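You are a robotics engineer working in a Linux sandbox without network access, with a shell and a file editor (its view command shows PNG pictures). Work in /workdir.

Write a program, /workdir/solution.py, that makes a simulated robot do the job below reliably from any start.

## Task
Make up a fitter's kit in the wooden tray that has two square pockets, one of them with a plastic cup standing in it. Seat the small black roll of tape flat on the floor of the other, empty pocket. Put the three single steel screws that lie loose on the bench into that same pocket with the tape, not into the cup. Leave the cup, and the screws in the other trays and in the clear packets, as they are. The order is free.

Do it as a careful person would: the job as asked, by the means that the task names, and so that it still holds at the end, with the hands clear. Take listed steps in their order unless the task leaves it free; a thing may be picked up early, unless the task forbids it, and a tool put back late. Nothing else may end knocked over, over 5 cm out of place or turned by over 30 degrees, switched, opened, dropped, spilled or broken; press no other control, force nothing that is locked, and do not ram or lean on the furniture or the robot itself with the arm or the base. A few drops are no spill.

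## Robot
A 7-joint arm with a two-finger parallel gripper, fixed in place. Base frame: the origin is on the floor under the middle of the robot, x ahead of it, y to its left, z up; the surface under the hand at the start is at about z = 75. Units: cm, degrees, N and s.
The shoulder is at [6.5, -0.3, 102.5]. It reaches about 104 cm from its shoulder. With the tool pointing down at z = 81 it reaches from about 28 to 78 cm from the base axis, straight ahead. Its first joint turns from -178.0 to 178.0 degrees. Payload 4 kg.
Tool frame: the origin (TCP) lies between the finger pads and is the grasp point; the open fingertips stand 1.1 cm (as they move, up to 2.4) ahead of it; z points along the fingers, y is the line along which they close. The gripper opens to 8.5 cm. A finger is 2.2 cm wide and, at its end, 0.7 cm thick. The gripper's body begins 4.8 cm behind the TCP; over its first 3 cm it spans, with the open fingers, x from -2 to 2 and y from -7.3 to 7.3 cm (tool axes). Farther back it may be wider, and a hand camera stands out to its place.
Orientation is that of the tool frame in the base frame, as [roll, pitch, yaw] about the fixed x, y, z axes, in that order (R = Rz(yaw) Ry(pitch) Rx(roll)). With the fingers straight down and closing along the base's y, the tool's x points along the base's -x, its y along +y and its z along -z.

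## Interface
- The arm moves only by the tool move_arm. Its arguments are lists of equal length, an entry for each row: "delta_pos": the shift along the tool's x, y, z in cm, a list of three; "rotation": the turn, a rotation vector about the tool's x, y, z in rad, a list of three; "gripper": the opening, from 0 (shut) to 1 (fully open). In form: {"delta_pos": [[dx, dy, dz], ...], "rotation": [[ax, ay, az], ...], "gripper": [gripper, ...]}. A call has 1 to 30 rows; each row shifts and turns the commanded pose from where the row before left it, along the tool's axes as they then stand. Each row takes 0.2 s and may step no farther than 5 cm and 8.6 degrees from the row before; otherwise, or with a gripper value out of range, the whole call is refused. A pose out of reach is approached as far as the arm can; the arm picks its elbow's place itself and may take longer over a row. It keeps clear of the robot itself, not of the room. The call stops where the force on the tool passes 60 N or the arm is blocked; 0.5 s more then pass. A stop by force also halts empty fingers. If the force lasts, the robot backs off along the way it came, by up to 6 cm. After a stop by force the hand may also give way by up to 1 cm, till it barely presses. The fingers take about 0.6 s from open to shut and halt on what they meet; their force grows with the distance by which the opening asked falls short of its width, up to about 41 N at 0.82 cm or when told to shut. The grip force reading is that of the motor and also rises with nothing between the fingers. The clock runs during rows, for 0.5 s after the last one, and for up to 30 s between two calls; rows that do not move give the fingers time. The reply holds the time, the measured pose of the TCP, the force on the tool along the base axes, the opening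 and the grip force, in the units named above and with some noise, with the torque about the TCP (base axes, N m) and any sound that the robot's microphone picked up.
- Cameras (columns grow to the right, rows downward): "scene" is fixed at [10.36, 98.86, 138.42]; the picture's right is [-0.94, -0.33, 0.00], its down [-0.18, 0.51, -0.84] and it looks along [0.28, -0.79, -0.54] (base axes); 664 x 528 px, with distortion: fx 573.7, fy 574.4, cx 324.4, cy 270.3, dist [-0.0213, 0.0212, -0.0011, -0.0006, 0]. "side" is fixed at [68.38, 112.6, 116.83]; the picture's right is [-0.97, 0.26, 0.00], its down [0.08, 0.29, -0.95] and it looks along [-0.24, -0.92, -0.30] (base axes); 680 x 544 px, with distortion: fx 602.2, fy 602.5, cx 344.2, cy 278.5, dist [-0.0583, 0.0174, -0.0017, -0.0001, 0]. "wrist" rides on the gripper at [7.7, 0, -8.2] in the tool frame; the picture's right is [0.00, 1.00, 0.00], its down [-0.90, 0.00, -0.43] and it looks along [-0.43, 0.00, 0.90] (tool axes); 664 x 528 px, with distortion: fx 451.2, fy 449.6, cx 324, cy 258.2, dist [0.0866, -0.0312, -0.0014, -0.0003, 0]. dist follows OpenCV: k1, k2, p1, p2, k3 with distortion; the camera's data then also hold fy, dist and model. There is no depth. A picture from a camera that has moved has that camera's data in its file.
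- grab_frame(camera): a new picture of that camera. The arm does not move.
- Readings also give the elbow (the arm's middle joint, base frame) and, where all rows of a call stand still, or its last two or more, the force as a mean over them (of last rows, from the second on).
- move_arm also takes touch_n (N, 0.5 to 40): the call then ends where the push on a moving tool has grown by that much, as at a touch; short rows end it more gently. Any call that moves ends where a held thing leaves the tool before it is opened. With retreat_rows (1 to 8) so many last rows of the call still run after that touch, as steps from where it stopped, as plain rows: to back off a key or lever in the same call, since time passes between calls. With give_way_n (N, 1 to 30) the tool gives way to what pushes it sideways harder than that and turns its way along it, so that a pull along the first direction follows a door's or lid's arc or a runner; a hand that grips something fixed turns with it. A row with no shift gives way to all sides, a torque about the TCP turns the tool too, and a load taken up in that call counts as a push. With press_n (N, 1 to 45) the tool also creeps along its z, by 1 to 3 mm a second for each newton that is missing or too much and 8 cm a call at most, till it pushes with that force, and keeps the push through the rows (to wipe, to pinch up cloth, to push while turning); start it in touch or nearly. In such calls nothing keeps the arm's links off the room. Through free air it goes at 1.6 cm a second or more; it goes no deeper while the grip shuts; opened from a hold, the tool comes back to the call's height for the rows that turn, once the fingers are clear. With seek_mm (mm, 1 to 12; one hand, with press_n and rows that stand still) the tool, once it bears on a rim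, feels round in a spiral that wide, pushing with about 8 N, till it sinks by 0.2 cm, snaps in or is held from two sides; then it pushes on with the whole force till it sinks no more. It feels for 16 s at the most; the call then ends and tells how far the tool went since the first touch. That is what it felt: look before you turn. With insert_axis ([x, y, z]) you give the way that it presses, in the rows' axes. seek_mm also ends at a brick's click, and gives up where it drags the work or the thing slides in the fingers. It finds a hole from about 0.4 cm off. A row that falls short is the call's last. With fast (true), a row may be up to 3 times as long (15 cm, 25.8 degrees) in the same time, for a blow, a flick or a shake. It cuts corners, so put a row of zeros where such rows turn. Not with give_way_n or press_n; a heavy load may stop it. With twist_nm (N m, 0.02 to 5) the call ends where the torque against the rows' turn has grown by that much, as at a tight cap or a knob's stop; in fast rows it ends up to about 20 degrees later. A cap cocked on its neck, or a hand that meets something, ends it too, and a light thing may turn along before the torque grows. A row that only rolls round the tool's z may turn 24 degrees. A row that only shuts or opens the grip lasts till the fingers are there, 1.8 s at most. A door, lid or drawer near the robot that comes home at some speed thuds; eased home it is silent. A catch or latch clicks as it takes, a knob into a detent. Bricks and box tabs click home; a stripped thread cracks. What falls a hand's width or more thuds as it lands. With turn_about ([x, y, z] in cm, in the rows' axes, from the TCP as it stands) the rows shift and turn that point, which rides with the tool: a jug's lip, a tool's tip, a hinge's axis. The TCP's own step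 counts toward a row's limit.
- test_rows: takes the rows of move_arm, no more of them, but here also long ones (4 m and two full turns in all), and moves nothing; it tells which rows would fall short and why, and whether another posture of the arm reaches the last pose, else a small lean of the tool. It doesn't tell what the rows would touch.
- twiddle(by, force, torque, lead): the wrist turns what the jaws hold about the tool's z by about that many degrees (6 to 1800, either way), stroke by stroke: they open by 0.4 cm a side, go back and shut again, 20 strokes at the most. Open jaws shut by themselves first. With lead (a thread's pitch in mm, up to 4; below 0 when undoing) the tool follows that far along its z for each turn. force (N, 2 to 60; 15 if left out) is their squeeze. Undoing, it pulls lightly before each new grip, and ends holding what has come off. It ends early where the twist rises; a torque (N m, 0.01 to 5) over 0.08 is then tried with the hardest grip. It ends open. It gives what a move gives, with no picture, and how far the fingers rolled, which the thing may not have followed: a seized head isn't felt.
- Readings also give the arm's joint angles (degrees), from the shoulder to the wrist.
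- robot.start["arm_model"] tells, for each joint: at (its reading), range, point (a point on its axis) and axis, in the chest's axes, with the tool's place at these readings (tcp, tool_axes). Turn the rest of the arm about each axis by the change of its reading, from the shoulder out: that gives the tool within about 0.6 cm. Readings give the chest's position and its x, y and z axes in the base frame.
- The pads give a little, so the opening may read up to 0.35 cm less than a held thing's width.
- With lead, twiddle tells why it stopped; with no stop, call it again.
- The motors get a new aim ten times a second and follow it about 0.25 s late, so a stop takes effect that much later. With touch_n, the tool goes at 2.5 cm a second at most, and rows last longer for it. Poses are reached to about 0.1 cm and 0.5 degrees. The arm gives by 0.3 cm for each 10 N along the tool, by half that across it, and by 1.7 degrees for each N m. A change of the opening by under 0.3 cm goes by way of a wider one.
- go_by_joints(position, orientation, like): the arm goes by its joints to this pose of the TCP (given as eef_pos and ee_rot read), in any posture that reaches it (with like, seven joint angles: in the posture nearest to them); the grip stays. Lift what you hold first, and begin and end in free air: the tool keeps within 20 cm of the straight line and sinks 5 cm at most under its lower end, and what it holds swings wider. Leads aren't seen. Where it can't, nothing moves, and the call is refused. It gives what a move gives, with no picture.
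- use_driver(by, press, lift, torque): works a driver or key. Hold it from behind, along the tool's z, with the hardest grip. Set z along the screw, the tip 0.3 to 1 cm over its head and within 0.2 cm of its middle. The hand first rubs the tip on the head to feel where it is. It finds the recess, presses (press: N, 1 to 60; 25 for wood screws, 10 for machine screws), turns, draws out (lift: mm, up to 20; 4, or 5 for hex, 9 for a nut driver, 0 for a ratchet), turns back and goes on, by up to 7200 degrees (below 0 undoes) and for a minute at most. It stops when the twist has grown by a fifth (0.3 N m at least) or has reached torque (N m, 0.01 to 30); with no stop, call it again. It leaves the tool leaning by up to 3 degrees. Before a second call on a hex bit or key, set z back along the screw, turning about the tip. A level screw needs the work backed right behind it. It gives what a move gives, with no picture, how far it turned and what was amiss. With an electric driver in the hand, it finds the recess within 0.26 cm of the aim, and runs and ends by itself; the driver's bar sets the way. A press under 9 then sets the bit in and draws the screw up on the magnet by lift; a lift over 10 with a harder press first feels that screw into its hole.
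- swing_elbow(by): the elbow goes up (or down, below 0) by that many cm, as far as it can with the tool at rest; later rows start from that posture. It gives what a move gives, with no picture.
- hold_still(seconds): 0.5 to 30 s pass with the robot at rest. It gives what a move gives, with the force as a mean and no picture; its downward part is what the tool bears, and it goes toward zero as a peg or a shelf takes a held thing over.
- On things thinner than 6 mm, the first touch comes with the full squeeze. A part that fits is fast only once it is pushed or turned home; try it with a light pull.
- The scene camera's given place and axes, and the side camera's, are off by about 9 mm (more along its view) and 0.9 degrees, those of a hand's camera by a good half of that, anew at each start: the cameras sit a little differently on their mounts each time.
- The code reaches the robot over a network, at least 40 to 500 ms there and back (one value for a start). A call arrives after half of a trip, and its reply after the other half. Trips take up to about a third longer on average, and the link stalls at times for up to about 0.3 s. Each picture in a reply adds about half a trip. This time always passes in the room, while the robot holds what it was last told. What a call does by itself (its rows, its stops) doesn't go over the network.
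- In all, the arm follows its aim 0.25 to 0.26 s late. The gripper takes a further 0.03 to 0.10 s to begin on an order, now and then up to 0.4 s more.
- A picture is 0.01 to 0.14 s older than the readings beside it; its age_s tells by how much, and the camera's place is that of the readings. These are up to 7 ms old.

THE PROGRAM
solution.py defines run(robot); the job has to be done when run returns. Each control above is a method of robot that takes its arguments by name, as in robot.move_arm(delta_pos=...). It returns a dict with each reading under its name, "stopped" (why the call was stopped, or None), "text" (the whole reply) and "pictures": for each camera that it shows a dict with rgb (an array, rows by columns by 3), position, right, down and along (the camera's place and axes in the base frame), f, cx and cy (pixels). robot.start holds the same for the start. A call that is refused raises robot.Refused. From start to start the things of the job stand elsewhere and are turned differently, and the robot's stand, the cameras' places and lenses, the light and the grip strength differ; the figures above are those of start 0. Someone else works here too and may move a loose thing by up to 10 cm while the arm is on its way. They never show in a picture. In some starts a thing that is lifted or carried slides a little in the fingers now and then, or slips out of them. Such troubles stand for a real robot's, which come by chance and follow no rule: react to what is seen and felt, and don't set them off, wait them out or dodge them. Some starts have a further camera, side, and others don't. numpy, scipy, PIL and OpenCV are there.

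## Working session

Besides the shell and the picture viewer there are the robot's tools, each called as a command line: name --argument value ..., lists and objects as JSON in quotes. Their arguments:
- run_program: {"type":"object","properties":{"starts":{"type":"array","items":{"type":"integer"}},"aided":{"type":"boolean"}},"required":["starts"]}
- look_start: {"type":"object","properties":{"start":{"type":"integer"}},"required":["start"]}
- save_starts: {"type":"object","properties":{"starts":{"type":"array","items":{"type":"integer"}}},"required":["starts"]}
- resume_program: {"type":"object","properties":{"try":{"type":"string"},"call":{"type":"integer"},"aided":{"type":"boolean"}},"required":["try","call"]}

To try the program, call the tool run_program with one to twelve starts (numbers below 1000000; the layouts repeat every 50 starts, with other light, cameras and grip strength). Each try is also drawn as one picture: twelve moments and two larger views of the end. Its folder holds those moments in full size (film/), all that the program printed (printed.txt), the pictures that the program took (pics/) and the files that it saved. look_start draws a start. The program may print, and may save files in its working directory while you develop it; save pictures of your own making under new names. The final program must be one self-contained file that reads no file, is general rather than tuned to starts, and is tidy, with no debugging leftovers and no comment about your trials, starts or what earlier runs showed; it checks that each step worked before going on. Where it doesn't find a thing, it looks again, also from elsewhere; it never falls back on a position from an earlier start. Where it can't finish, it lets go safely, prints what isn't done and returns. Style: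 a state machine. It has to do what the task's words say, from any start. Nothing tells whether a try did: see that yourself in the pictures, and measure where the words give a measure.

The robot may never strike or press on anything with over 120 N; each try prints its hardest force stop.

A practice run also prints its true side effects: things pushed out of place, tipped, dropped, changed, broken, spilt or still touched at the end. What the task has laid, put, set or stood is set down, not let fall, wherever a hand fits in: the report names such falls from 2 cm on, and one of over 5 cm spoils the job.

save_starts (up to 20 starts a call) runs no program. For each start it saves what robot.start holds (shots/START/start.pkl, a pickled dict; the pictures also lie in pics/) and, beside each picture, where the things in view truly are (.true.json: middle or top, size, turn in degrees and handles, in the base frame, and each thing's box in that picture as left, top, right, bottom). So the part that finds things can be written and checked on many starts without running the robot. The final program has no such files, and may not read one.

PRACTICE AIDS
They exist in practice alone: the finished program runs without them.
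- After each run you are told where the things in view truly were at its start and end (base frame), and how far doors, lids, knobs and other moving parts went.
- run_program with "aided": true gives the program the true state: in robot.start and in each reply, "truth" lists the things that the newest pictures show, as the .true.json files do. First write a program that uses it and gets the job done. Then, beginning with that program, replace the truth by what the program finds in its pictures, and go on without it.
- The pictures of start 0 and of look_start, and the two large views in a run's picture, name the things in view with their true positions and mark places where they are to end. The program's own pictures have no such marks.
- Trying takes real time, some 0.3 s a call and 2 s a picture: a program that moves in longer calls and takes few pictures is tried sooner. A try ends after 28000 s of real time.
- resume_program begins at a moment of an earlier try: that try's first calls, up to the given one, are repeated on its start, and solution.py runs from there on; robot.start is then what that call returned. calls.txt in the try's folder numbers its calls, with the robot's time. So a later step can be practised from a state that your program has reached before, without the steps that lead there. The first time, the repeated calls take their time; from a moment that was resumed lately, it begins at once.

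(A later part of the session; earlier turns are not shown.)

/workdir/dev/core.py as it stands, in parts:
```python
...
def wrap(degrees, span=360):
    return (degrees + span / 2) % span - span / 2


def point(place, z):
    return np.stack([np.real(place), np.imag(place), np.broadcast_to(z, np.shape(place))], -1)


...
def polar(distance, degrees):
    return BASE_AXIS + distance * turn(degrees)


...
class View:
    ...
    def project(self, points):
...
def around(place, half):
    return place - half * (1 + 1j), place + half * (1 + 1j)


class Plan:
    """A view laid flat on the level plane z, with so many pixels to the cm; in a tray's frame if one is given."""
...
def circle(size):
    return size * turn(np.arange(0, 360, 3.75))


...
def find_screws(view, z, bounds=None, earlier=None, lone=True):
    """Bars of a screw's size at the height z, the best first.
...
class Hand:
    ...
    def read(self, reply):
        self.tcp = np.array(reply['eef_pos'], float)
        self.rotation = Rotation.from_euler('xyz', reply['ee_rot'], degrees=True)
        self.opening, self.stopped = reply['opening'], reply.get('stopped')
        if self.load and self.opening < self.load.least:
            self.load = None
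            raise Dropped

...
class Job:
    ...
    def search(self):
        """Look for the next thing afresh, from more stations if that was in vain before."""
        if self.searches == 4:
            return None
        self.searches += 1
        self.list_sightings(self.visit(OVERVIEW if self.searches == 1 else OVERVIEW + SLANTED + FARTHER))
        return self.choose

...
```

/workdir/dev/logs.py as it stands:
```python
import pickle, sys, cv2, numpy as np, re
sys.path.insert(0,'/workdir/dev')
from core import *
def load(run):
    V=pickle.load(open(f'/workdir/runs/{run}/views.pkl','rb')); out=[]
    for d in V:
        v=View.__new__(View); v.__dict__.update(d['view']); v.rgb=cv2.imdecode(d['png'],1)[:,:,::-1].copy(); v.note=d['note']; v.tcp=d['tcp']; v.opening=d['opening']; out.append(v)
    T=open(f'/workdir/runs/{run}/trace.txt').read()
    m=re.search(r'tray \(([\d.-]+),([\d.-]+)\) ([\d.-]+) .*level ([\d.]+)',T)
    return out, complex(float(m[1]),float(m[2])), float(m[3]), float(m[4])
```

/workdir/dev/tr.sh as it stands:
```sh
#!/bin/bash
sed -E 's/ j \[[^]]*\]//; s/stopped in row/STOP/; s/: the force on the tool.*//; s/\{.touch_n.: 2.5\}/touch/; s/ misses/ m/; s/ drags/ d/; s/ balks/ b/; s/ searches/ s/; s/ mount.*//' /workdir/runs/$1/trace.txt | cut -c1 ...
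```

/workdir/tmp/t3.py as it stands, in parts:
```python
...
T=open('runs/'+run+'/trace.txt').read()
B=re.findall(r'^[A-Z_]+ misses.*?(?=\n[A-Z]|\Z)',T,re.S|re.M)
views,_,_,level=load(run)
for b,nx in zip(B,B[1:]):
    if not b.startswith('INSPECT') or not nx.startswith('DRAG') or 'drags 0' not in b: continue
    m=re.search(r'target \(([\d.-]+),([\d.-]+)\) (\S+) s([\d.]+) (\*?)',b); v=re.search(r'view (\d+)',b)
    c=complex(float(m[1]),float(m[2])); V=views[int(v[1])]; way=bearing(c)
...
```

```bash
cd /workdir && for r in 025_start350 025_start369; do echo == $r; dev/tr.sh $r | grep -E "^(PINCH|DRAG|SEARCH|AFTER|SET_DOWN|CHOOSE)|sightings|target" | awk '/^CHOOSE/{getline; print "CHOOSE" $0; next} /sightings/{print; next} /^(AFTER|SET_DOWN)/{print $1}' | cut -c1-170; done
```

```text
== 025_start350
  sightings (24.29,48.29) 0.95 cpu 12.8
CHOOSE  target (24.29,48.29) 0 s0.95 
SET_DOWN
  sightings (33.11,55.23) 0.49 (37.62,54.69) 0.48 (25.87,33.59) 0.32 cpu 12.8
CHOOSE  target (33.11,55.23) 108 s0.49 
AFTER_DROP
  sightings (37.63,54.68) 0.47 (63.03,30.19) 0.25* (25.85,33.59) 0.31 cpu 21.1
CHOOSE  target (37.63,54.68) 35 s0.47 
AFTER_DROP
  sightings (54.78,21.05) 0.40* (64.07,21.62) 0.37* (94.60,33.45) 0.48* (69.16,32.03) 0.35* (62.97,30.22) 0.30* (25.86,33.59) 0.31 (69.70,29.35) 0.25*
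CHOOSE  target (54.78,21.05) 86 s0.40 *
  sightings (64.16,21.64) 0.41* (89.98,33.75) 0.53* (94.61,33.52) 0.50* (62.90,30.11) 0.37* (69.24,32.10) 0.47* (25.83,33.61) 0.41 (54.91,21.13) 0.29*
CHOOSE  target (64.16,21.64) 109 s0.41 *
SET_DOWN
  sightings (89.98,33.75) 0.53* (94.61,33.52) 0.50* (69.24,32.10) 0.47* (25.83,33.61) 0.41 (54.91,21.13) 0.29* (46.98,17.52) 0.28* (90.44,32.15) 0.39*
CHOOSE  target (89.98,33.75) 166 s0.53 *
CHOOSE  target (94.61,33.52) 105 s0.50 *
  sightings (62.29,22.73) 0.53* (88.81,31.80) 0.34* (83.19,34.87) 0.29* (84.85,33.97) 0.28* (94.62,33.51) 0.40* (25.83,33.61) 0.34 (69.25,32.06) 0.34*
CHOOSE  target (62.29,22.73) 54 s0.53 *
SET_DOWN
  sightings (88.81,31.80) 0.34* (83.19,34.87) 0.29* (84.85,33.97) 0.28* (94.62,33.51) 0.40* (25.83,33.61) 0.34 (69.25,32.06) 0.34* (69.77,29.34) 0.32*
CHOOSE  target (88.81,31.80) 165 s0.34 *
CHOOSE  target (94.62,33.51) 102 s0.40 *
  sightings (54.96,21.10) 0.49* (69.22,32.05) 0.41* (25.85,33.59) 0.32 cpu 17.9
CHOOSE  target (54.96,21.10) 88 s0.49 *
  sightings (60.28,26.76) 0.42* (55.28,26.13) 0.37* (69.24,32.10) 0.48* (57.39,20.25) 0.34* (25.88,33.62) 0.39 (54.92,21.08) 0.32* (58.70,19.99) 0.27*
CHOOSE  target (60.28,26.76) 152 s0.42 *
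  sightings (69.20,32.07) 0.46* (25.89,33.62) 0.39 (55.10,21.13) 0.31* (69.73,29.32) 0.30* (57.49,20.16) 0.27* (58.73,19.97) 0.24* (52.73,30.97) 0.22*
CHOOSE  target (69.20,32.07) 35 s0.46 *
CHOOSE  target (25.89,33.62) 8 s0.39 
SET_DOWN
  sightings (55.10,21.13) 0.31* (69.73,29.32) 0.30* (57.49,20.16) 0.27* (58.73,19.97) 0.24* (52.73,30.97) 0.22* (62.31,20.77) 0.19* (52.84,27.46) 0.19
CHOOSE  target (25.86,33.58) 5 s0.32 
== 025_start369
  sightings (31.85,55.01) 0.96 cpu 14.3
CHOOSE  target (31.85,55.01) 0 s0.96 
SET_DOWN
  sightings (43.72,44.90) 0.56 (36.37,31.51) 0.51 (45.75,56.66) 0.46 cpu 13.4
CHOOSE  target (43.72,44.90) 49 s0.56 
SET_DOWN
  sightings (36.37,31.51) 0.51 (45.75,56.66) 0.46 cpu 0.4
CHOOSE  target (36.37,31.51) 131 s0.51 
AFTER_DROP
  sightings (45.77,56.64) 0.44 cpu 20.7
CHOOSE  target (45.77,56.64) 162 s0.44 
AFTER_DROP
  sightings (61.13,24.56) 0.21* cpu 20.5
CHOOSE  target (61.13,24.56) 90 s0.21 *
  sightings (59.70,27.62) 0.29* (56.01,30.51) 0.28* (59.43,29.29) 0.26* (65.83,26.12) 0.31 (53.10,31.60) 0.22* (60.89,30.69) 0.20* (62.64,28.81) 0.20*
CHOOSE  target (59.70,27.62) 85 s0.29 *
AFTER_DROP
  sightings (54.86,26.66) 0.24* cpu 22.3
CHOOSE  target (54.86,26.66) 117 s0.24 *
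CHOOSE  target (53.66,32.35) 156 s0.32 
  sightings (65.59,26.09) 0.34 (46.35,27.76) 0.24* (61.68,24.41) 0.22* (49.20,34.66) 0.22* (54.11,29.39) 0.19* (60.63,30.67) 0.18* (58.39,25.20) 0.18*
CHOOSE  target (65.59,26.09) -6 s0.34 
SET_DOWN
  sightings (46.35,27.76) 0.24* (61.68,24.41) 0.22* (49.20,34.66) 0.22* (54.11,29.39) 0.19* (60.63,30.67) 0.18* (58.39,25.20) 0.18* (46.03,23.63) 0.17
CHOOSE  target (46.35,27.76) 59 s0.24 *
  sightings (42.20,28.41) 0.23* (48.23,17.58) 0.22* cpu 22.1
CHOOSE  target (42.20,28.41) 78 s0.23 *
  sightings (49.23,34.76) 0.25* (54.07,28.21) 0.17* (20.88,64.22) 0.28* (46.61,17.65) 0.15* (15.92,64.21) 0.27* (46.58,35.24) 0.14* cpu 54.6
CHOOSE  target (49.23,34.76) 156 s0.25 *
  sightings (49.26,34.71) 0.25* (54.05,28.13) 0.20* (51.28,30.29) 0.18* (54.20,29.51) 0.17* (42.26,28.47) 0.27* (46.47,27.76) 0.27* (61.91,24.32) 0.20
CHOOSE  target (49.26,34.71) 160 s0.25 *
  sightings (59.66,30.32) 0.28* (54.02,28.21) 0.20* (61.90,24.32) 0.23 (43.09,26.26) 0.15* cpu 54.9
CHOOSE  target (59.66,30.32) 41 s0.28 *
SET_DOWN
  sightings (54.02,28.21) 0.20* (43.09,26.26) 0.15* cpu 0.4
CHOOSE  target (59.52,22.25) 38 s0.26 
```

```bash
cd /workdir && cat > tmp/lane.py <<'E'
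import sys; sys.path.insert(0,'/workdir/dev')
from logs import *
views,tp,th,level=load(sys.argv[1])
B=(38-5j,100+50j); S=11
ims=[]
for k in (2,3,4,6):
    P=Plan(views[k],level+0.1,S,B); im=P.rgb*P.seen[...,None]
    for b in np.arange(0,50,1.):
        q=(polar(64.3,b)-P.places[0,0])*S; cv2.circle(im,(int(q.imag),int(q.real)),1,(0,0,255),-1)
    ims.append(np.ascontiguousarray(im[::-1,::-1]))
cv2.imwrite('tmp/a.png',np.vstack([np.hstack(ims[:2]),np.hstack(ims[2:])])[:,:,::-1])
E
python3 tmp/lane.py 025_start350; rm -rf dev/__pycache__
```

```text
(no output)
```

View /workdir/tmp/a.png

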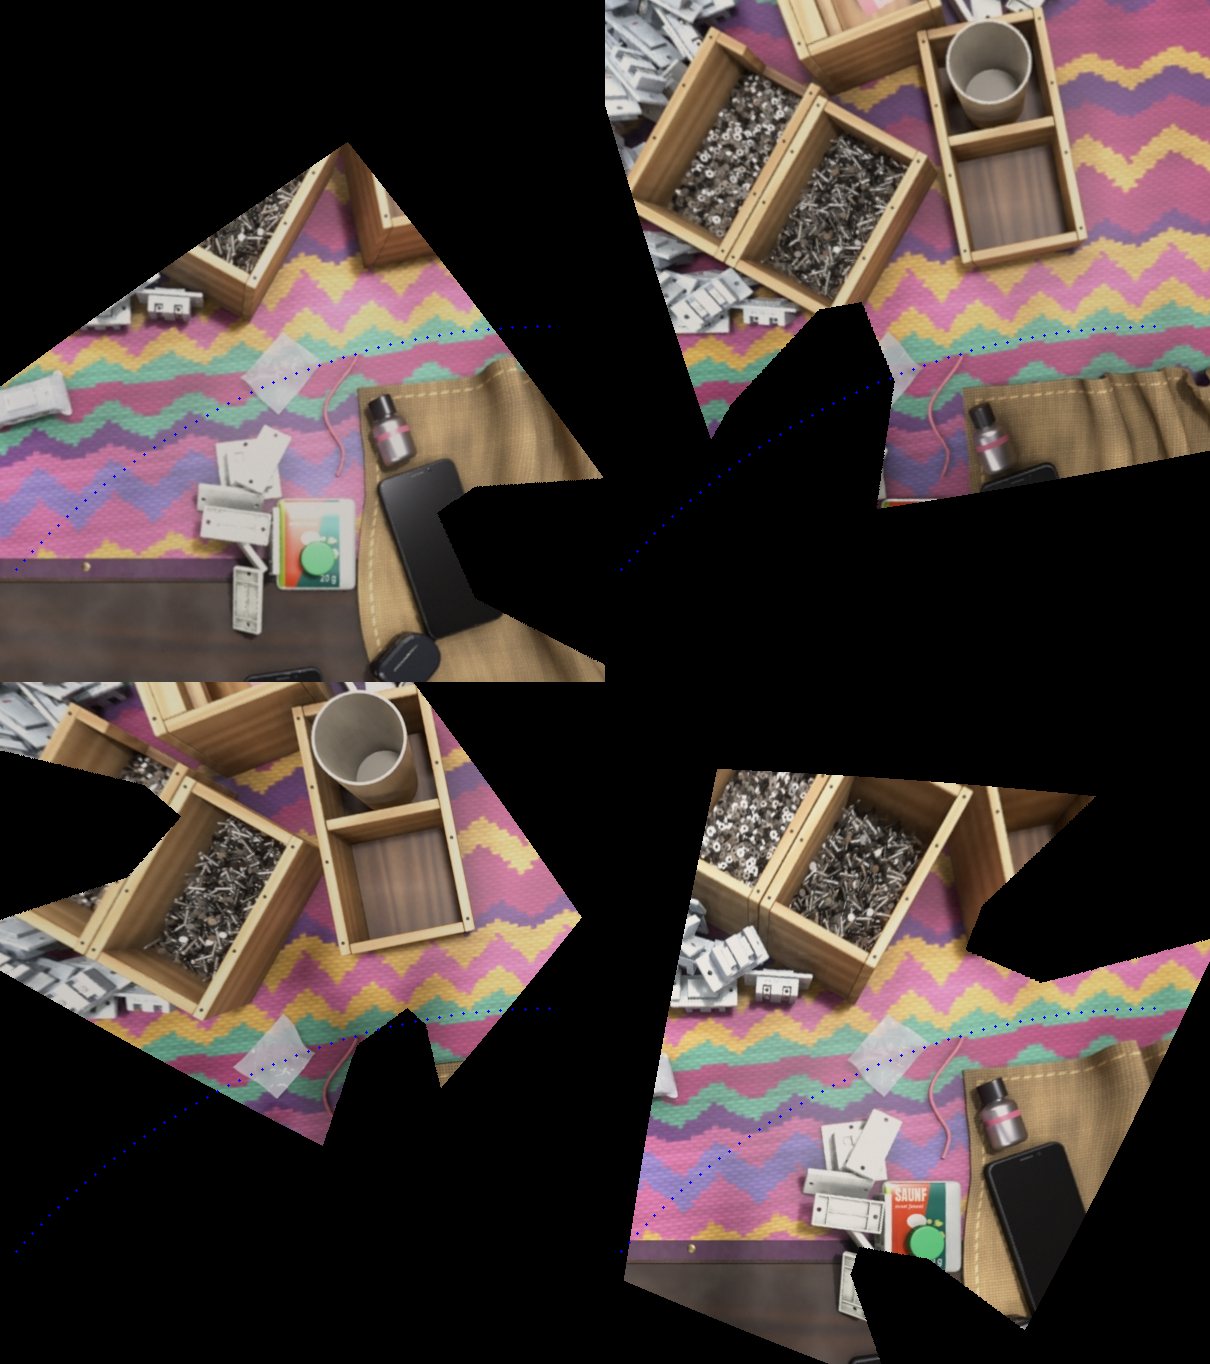

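```bash
cd /workdir && cat > tmp/fp.py <<'E'
import sys; sys.path.insert(0,'/workdir/dev')
from logs import *
views,tp,th,level=load('025_start350')
print([(i,v.note[:6]) for i,v in enumerate(views)][:32])
tiles=[]
S=[i for i,v in enumerate(views) if v.note=='search'][4:8]
for k,i in enumerate(S):
    print(k,i,np.round(views[i].tcp-views[k].tcp,2),np.degrees(Rotation.from_matrix(views[i].axes.T@views[k].axes).magnitude()).round(2))
    for s in find_screws(views[i],level+0.1,None,views[k]):
        if s.score>0.2:
            col=[]
            for v in (views[k],views[i]):
                P=Plan(v,level+0.1,24,around(s.place,3.5)); col.append(np.ascontiguousarray(P.rgb[:160,:160][::-1,::-1]))
            cv2.putText(col[0],'%d %.0f,%.0f %.2f'%(k,s.place.real,s.place.imag,s.score),(2,12),0,0.45,(0,0,255),1)
            tiles.append(np.vstack(col))
while len(tiles)%8: tiles.append(tiles[0]*0)
cv2.imwrite('tmp/a.png',np.vstack([np.hstack(tiles[i:i+8]) for i in range(0,len(tiles),8)])[:,:,::-1])
E
python3 tmp/fp.py; rm -rf dev/__pycache__
```

```text
[(0, 'survey'), (1, 'survey'), (2, 'survey'), (3, 'survey'), (4, 'survey'), (5, 'survey'), (6, 'survey'), (7, 'inspec'), (8, 'aim'), (9, 'check_'), (10, 'inspec'), (11, 'search'), (12, 'search'), (13, 'search'), (14, 'search'), (15, 'inspec'), (16, 'search'), (17, 'search'), (18, 'search'), (19, 'search'), (20, 'inspec'), (21, 'inspec'), (22, 'inspec'), (23, 'search'), (24, 'search'), (25, 'search'), (26, 'search'), (27, 'search'), (28, 'search'), (29, 'search'), (30, 'search'), (31, 'search')]
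0 16 [ 0.02 -0.04 -0.05] 0.64
1 17 [-0.34  0.21  0.02] 0.69
2 18 [ 0.47 -0.15 -0.08] 0.32
3 19 [-0.15  0.29  0.13] 0.45
```

View /workdir/tmp/a.png

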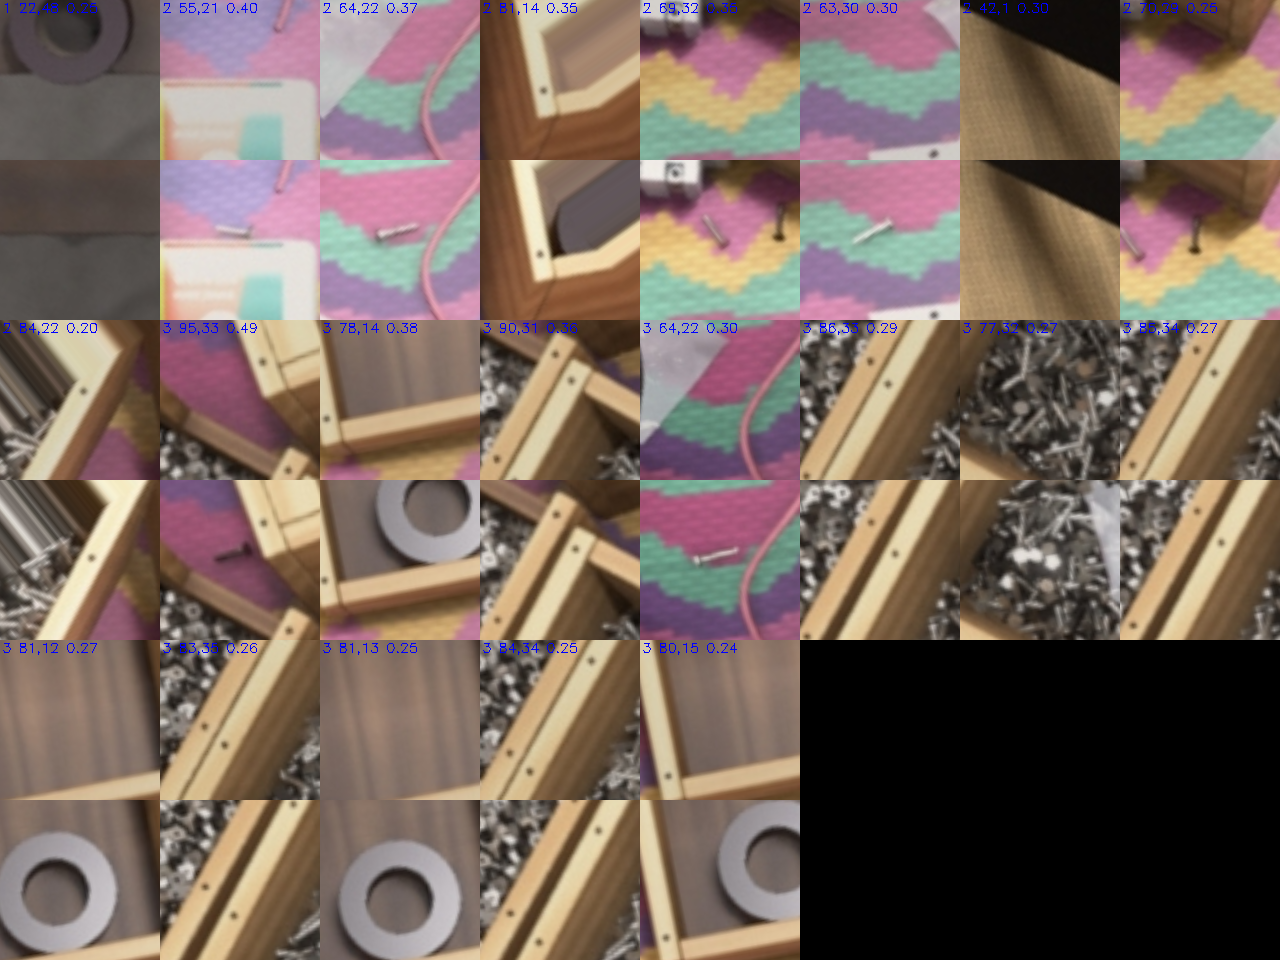

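```bash
cd /workdir && cat > tmp/fp2.py <<'E'
import sys; sys.path.insert(0,'/workdir/dev')
from logs import *
rows=[]
for run in ('025_start350','025_start369'):
    views,tp,th,level=load(run)
    ref=views[2].tcp; tiles=[]
    for i,v in enumerate(views):
        if np.linalg.norm(v.tcp-ref)<2 and len(tiles)<4:
            P=Plan(v,level+0.1,10,(42+10j,80+42j)); im=np.ascontiguousarray(P.rgb[::-1,::-1]); cv2.putText(im,'%s view %d'%(run[-3:],i),(2,14),0,0.5,(255,255,255),1); tiles.append(im)
    rows.append(np.hstack(tiles))
cv2.imwrite('tmp/a.png',np.vstack(rows)[:,:,::-1])
E
python3 tmp/fp2.py; rm -rf dev/__pycache__; grep -nE "^(AFTER_DROP|PINCH|DRAG)|view (1[0-9]|2[0-9]|3[0-5])$" runs/025_start369/trace.txt | cut -c1-30 | tr '\n' ' '
```

```text
52:   view 10 54:PINCH_SCREW misses 0 drags  66:   view 11 76:   view 12 83:   view 13 85:PINCH_SCREW misses 0 drags  95:AFTER_DROP misses 0 drags 0 99:   view 14 101:   view 15 103:   view 16 105:   view 17 111:   view 18 113:PINCH_SCREW misses 0 drags 123:   view 19 125:DRAG_SCREW misses 1 drags  134:   view 20 136:PINCH_SCREW misses 1 drags 147:AFTER_DROP misses 1 drags  151:   view 21 153:   view 22 155:   view 23 157:   view 24 163:   view 25 165:PINCH_SCREW misses 0 drags 174:   view 26 179:   view 27 181:   view 28 183:   view 29 185:   view 30 187:   view 31 189:   view 32 191:   view 33 193:   view 34 195:   view 35 213:PINCH_SCREW misses 0 drags 223:DRAG_SCREW misses 1 drags  234:PINCH_SCREW misses 1 drags 244:PINCH_SCREW misses 2 drags 254:DRAG_SCREW misses 3 drags  263:PINCH_SCREW misses 3 drags 270:AFTER_DROP misses 3 drags  289:PINCH_SCREW misses 0 drags 299:PINCH_SCREW misses 1 drags 309:PINCH_SCREW misses 2 drags 321:DRAG_SCREW misses 3 drags  331:PINCH_SCREW misses 3 drags 341:PINCH_SCREW misses 4 drags 353:DRAG_SCREW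 misses 5 drags  364:PINCH_SCREW misses 5 drags 413:PINCH_SCREW misses 0 drags 444:PINCH_SCREW misses 0 drags 472:PINCH_SCREW misses 0 drags 521:PINCH_SCREW misses 0 drags 533:PINCH_SCREW misses 1 drags 583:PINCH_SCREW misses 0 drags 632:PINCH_SCREW misses 0 drags 644:DRAG_SCREW misses 1 drags  659:PINCH_SCREW misses 1 drags 672:DRAG_SCREW misses 2 drags  683:PINCH_SCREW misses 2 drags 
```

View /workdir/tmp/a.png

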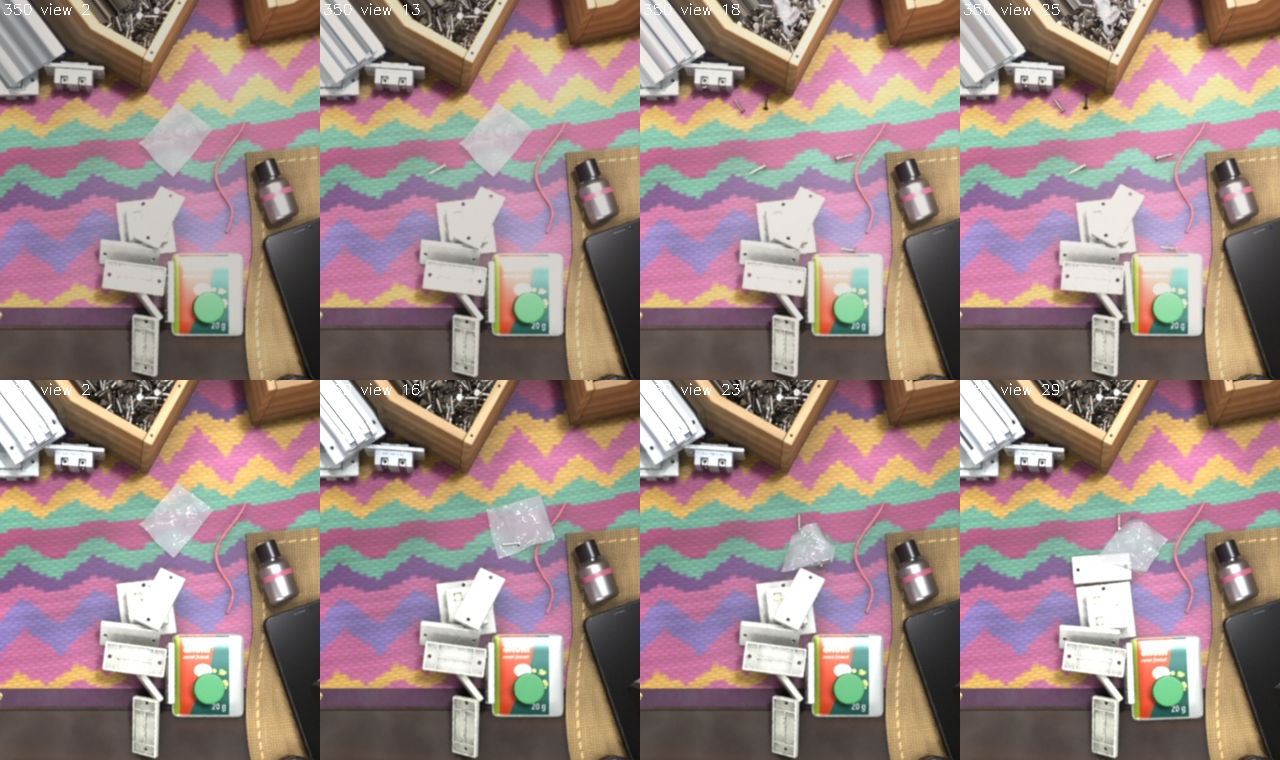

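```bash
cd /workdir && sed -E 's/ j \[[^]]*\]//' runs/025_start366/trace.txt | awk 'NR>186' | grep -E "^(PINCH|DRAG|SEARCH|AFTER|SET_DOWN|INSPECT)|sightings|target|view" | cut -c1-150 | sed -E 's/ misses.*//' | tr '\n' ';' | sed 's/;   view/ v/g' | tr ';' '\n' | head -60
cat > tmp/fp3.py <<'E'
import sys; sys.path.insert(0,'/workdir/dev')
from logs import *
views,tp,th,level=load('025_start366')
tiles=[]
def tile(i,c):
    P=Plan(views[i],level+0.1,20,around(c,5)); im=np.ascontiguousarray((P.rgb*np.where(P.seen,1,0.4)[...,None]).astype(np.uint8)[:200,:200][::-1,::-1]); cv2.putText(im,'v%d %s'%(i,views[i].note[:5]),(2,14),0,0.5,(0,0,255),1); tiles.append(im)
tile(28,67.33+20.31j)
c=75.9+7.8j
for i in range(30,52):
    px=views[i].project(point(c,level))
    if 0<px[0]<660 and 0<px[1]<520: tile(i,c)
while len(tiles)%6: tiles.append(tiles[0]*0)
cv2.imwrite('tmp/a.png',np.vstack([np.hstack(tiles[i:i+6]) for i in range(0,len(tiles),6)])[:,:,::-1])
print(find_screws(views[28],level+0.1,around(67.33+20.31j,4),lone=False)[:3])
E
python3 tmp/fp3.py; rm -rf dev/__pycache__
```

```text
   view 30
  sightings (69.65,12.87) 0.27* (69.20,19.83) 0.21* (59.70,22.94) 0.20* cpu 0.4
SEARCH v 31 v 32 v 33 v 34
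  sightings  cpu 19.2
  target (67.33,20.31) 102 s0.29 *
SEARCH v 35 v 36 v 37 v 38 v 39 v 40 v 41 v 42 v 43 v 44 v 45 v 46 v 47 v 48
  sightings (76.19,7.55) 0.42* (69.62,12.96) 0.41* cpu 38.5
  target (76.19,7.55) 90 s0.42 *
INSPECT v 49
  target (76.19,7.55) 90 s0.42 *
PINCH_SCREW
INSPECT v 50
  target (76.19,7.55) 90 s0.42 *
SEARCH v 51 v 52 v 53 v 54 v 55 v 56 v 57 v 58 v 59 v 60 v 61 v 62 v 63 v 64
  sightings (69.63,12.92) 0.43* (76.14,7.55) 0.49* cpu 57.0
  target (69.63,12.92) 121 s0.43 *
INSPECT v 65
  target (69.58,12.95) 124 s0.33 *
PINCH_SCREW v 66
SET_DOWN v 67
  sightings (76.14,7.55) 0.49* cpu 0.2
  target (76.14,7.55) 91 s0.49 *
INSPECT v 68
  target (76.14,7.55) 91 s0.49 *
PINCH_SCREW
INSPECT v 69
  target (76.14,7.55) 91 s0.49 *
SEARCH v 70 v 71 v 72 v 73
  sightings  cpu 18.9
  target (76.14,7.55) 91 s0.49 *
SEARCH v 74 v 75 v 76 v 77 v 78 v 79 v 80 v 81 v 82 v 83 v 84 v 85 v 86 v 87
  sightings (76.19,7.51) 0.41* cpu 56.7
  target (76.19,7.51) 88 s0.41 *
INSPECT v 88
  target (76.19,7.51) 88 s0.41 *
DRAG_SCREW
PINCH_SCREW
INSPECT v 89
  target (76.19,7.51) 88 s0.41 *
SEARCH v 90 v 91 v 92 v 93 v 94 v 95 v 96 v 97 v 98 v 99 v 100 v 101 v 102 v 103
  sightings (41.70,6.41) 0.20 cpu 55.5
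  target (41.70,6.41) 147 s0.20 
INSPECT v 104
  target (41.70,6.41) 147 s0.20 
  target (41.70,6.41) 147 s0.20 
SEARCH v 105 v 106 v 107 v 108 v 109 v 110 v 111 v 112 v 113 v 114 v 115 v 116 v 117 v 118
  sightings  cpu 55.5
  target (41.70,6.41) 147 s0.20 
SEARCH
  sightings  cpu 0.0
[Sighting(place=(64.92861785269285+22.62577297921355j), heading=np.float64(50.967667308200646), score=np.float64(0.1240452378988266), fresh=False), Sighting(place=(68.70061439780392+23.196199563968193j), heading=np.float64(114.18959080058934), score=np.float64(0.11479982733726501), fresh=False), Sighting(place=(69.54021769377302+17.123199068540323j), heading=np.float64(118.2819022466746), score=np.float64(0.11164228618144989), fresh=False)]
```

View /workdir/tmp/a.png

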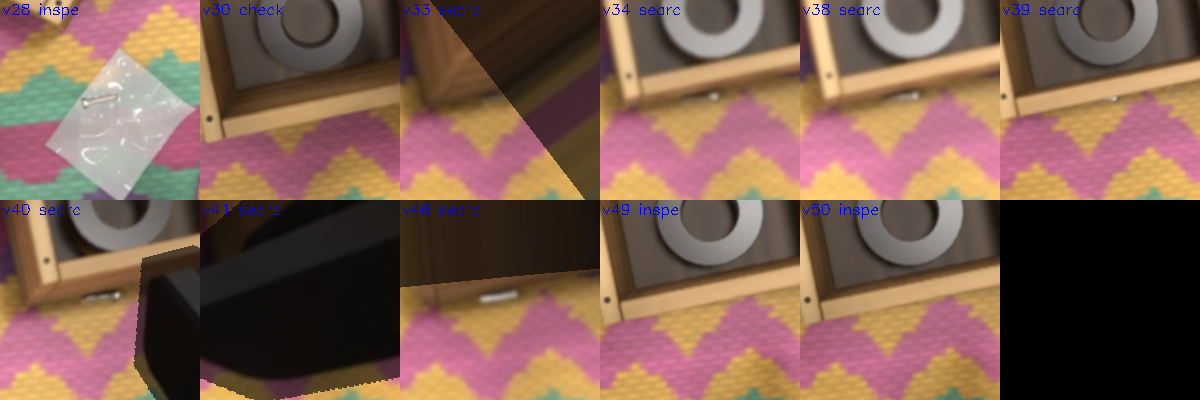

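```bash
cd /workdir && cat > tmp/votes.py <<'E'
import sys,glob,os; sys.path.insert(0,'/workdir/dev')
from logs import *
tiles=[]
for run in sorted(os.path.basename(r) for r in glob.glob('runs/02[45]*')+glob.glob('runs/018_start69')):
    T=open(f'runs/{run}/trace.txt').read()
    B=re.findall(r'^[A-Z_]+ misses.*?(?=\n[A-Z]|\Z)',T,re.S|re.M)
    losses=[]; views=None; done=0
    for a,b in zip(B,B[1:]):
        if b.startswith('AFTER_DROP') and re.search(r'open 1\.\d+/0N[^\n]*\s*$',a):
            m=re.findall(r'tip \[\s*([\d.-]+)\s+([\d.-]+)',a)
            losses.append(complex(*map(float,m[-2 if a.startswith('SET') else -1])))
        ids=[int(i) for i in re.findall(r'view (\d+)',b)]
        if b.startswith('SEARCH') and len(ids)>=7 and losses and done<1:
            done+=1
            if views is None: views,tp,th,level=load(run)
            F=[]
            for k in range(7):
                for L in losses:
                    F+=[(k,s) for s in find_screws(views[ids[k]],level+0.1,around(L,11),views[k]) if s.score>0.1]
            F.sort(key=lambda x:-x[1].score); out=[]
            print(run,np.round(losses,1))
            for k,s in F:
                if any(abs(s.place-o)<1.2 for o in out): continue
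                out.append(s.place)
                ag={j:round(t.score,2) for j,t in F[::-1] if abs(t.place-s.place)<0.6 and abs(wrap(t.heading-s.heading,180))<25}
                if s.score>0.17 and not (abs((s.place-tp).real-4)<9.5 and abs((s.place-tp).imag)<5.5):
                    print('   ',np.round(s.place,1),round(s.score,2),{j:float(x) for j,x in ag.items()})
                    col=[np.ascontiguousarray(Plan(v,level+0.1,20,around(s.place,2.5)).rgb[:100,:100][::-1,::-1]) for v in (views[k],views[ids[k]])]
                    cv2.putText(col[0],'%s %.2f x%d'%(run[-3:],s.score,len(ag)),(1,11),0,0.4,(0,0,255),1); tiles.append(np.vstack(col))
while len(tiles)%14: tiles.append(tiles[0]*0)
cv2.imwrite('tmp/a.png',np.vstack([np.hstack(tiles[i:i+14]) for i in range(0,len(tiles),14)])[:,:,::-1])
views,tp,th,level=load('025_start366')
for b in range(75,0,-6):
    c=polar(64.3,b); print(b,[k for k in range(7) if Plan(views[k],level,4,around(c,1)).seen.all()],end='; ')
E
python3 tmp/votes.py; rm -rf dev/__pycache__
```

```text
018_start69 [69.6+10.8j 69.7+10.3j 69.2+12.1j]
    (69.1+12.4j) 0.43 {3: 0.15, 5: 0.16, 2: 0.41, 6: 0.43}
024_start307 [44.5+33.4j 67.9+16.5j]
    (69.7+15.2j) 0.45 {4: 0.29, 3: 0.29, 5: 0.31, 2: 0.37, 6: 0.45}
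    (43.5+33.3j) 0.4 {1: 0.31, 2: 0.35, 6: 0.4}
    (64.5+17.8j) 0.36 {3: 0.16, 2: 0.19, 6: 0.19, 5: 0.36}
    (59.7+17.8j) 0.27 {2: 0.12, 6: 0.2, 3: 0.27}
    (54.8+25j) 0.22 {3: 0.22}
    (63.3+17.9j) 0.21 {6: 0.17, 2: 0.21}
    (62.1+23.8j) 0.2 {4: 0.18, 3: 0.2}
    (68.9+23.6j) 0.18 {6: 0.13, 3: 0.17, 5: 0.18, 4: 0.18}
    (68.3+14.3j) 0.18 {6: 0.11, 3: 0.12, 2: 0.12, 5: 0.18}
024_start316 [41.3+52.4j 67.8+15.6j]
    (57.6+13.1j) 0.3 {6: 0.3}
    (61.6+14.6j) 0.25 {2: 0.17, 6: 0.25}
    (64.2+15.2j) 0.23 {2: 0.12, 5: 0.23}
    (66.3+12.3j) 0.22 {2: 0.14, 3: 0.16, 6: 0.17, 5: 0.22}
    (65+13.2j) 0.21 {3: 0.1, 5: 0.21}
    (58.1+9.5j) 0.21 {3: 0.21}
    (64.9+9.4j) 0.19 {4: 0.19}
    (49.2+46.7j) 0.18 {6: 0.18}
025_start350 [63.1+30.1j 66.1+22.7j]
    (69.2+32.1j) 0.48 {2: 0.38, 6: 0.48}
    (55.3+21j) 0.45 {2: 0.3, 3: 0.45, 6: 0.28}
    (64.1+21.6j) 0.41 {4: 0.21, 5: 0.31, 3: 0.3, 2: 0.37, 6: 0.41}
    (62.9+30.1j) 0.36 {2: 0.33, 6: 0.36}
    (72.4+25.9j) 0.24 {3: 0.24, 5: 0.23}
    (69.8+29.3j) 0.24 {6: 0.23, 2: 0.24}
    (76.3+23.7j) 0.23 {3: 0.16, 2: 0.19, 4: 0.2, 5: 0.23}
    (53+24.6j) 0.22 {2: 0.22}
    (54.1+24.1j) 0.2 {1: 0.2}
    (72.9+28.5j) 0.18 {3: 0.18}
025_start354 [61. +33.5j 65.1+25.8j 69. +13.4j]
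    (65.7+25.1j) 0.25 {4: 0.11, 2: 0.22, 6: 0.25}
    (69.7+22.6j) 0.21 {4: 0.21}
    (67+22.8j) 0.19 {5: 0.14, 3: 0.18, 4: 0.19}
    (75.9+16.2j) 0.19 {3: 0.19}
025_start366 [69.1+10.4j 68.6+12.3j 66.5+19.9j 76.3 +6.5j]
    (69.6+13j) 0.42 {3: 0.17, 6: 0.31, 2: 0.31, 5: 0.42}
    (69.4+19.8j) 0.23 {4: 0.23}
    (66.2+22.4j) 0.22 {6: 0.22}
025_start369 [65.3+24.6j 65.3+25.3j]
    (56+30.5j) 0.32 {1: 0.32}
    (59.7+26.5j) 0.3 {6: 0.14, 2: 0.3}
    (59.5+28.9j) 0.28 {1: 0.13, 2: 0.28, 6: 0.25}
    (62.8+28.3j) 0.2 {6: 0.19, 2: 0.2}
    (60.9+30.7j) 0.2 {2: 0.15, 6: 0.2}
75 [1]; 69 [0, 1]; 63 [0, 1, 2]; 57 [0, 1, 2]; 51 [0, 1, 2]; 45 [1, 2, 6]; 39 [1, 2, 6]; 33 [1, 2, 6]; 27 [2, 6]; 21 [2, 3, 4, 5, 6]; 15 [2, 3, 5, 6]; 9 [2, 3, 4, 5, 6]; 3 [3, 6]; 
```

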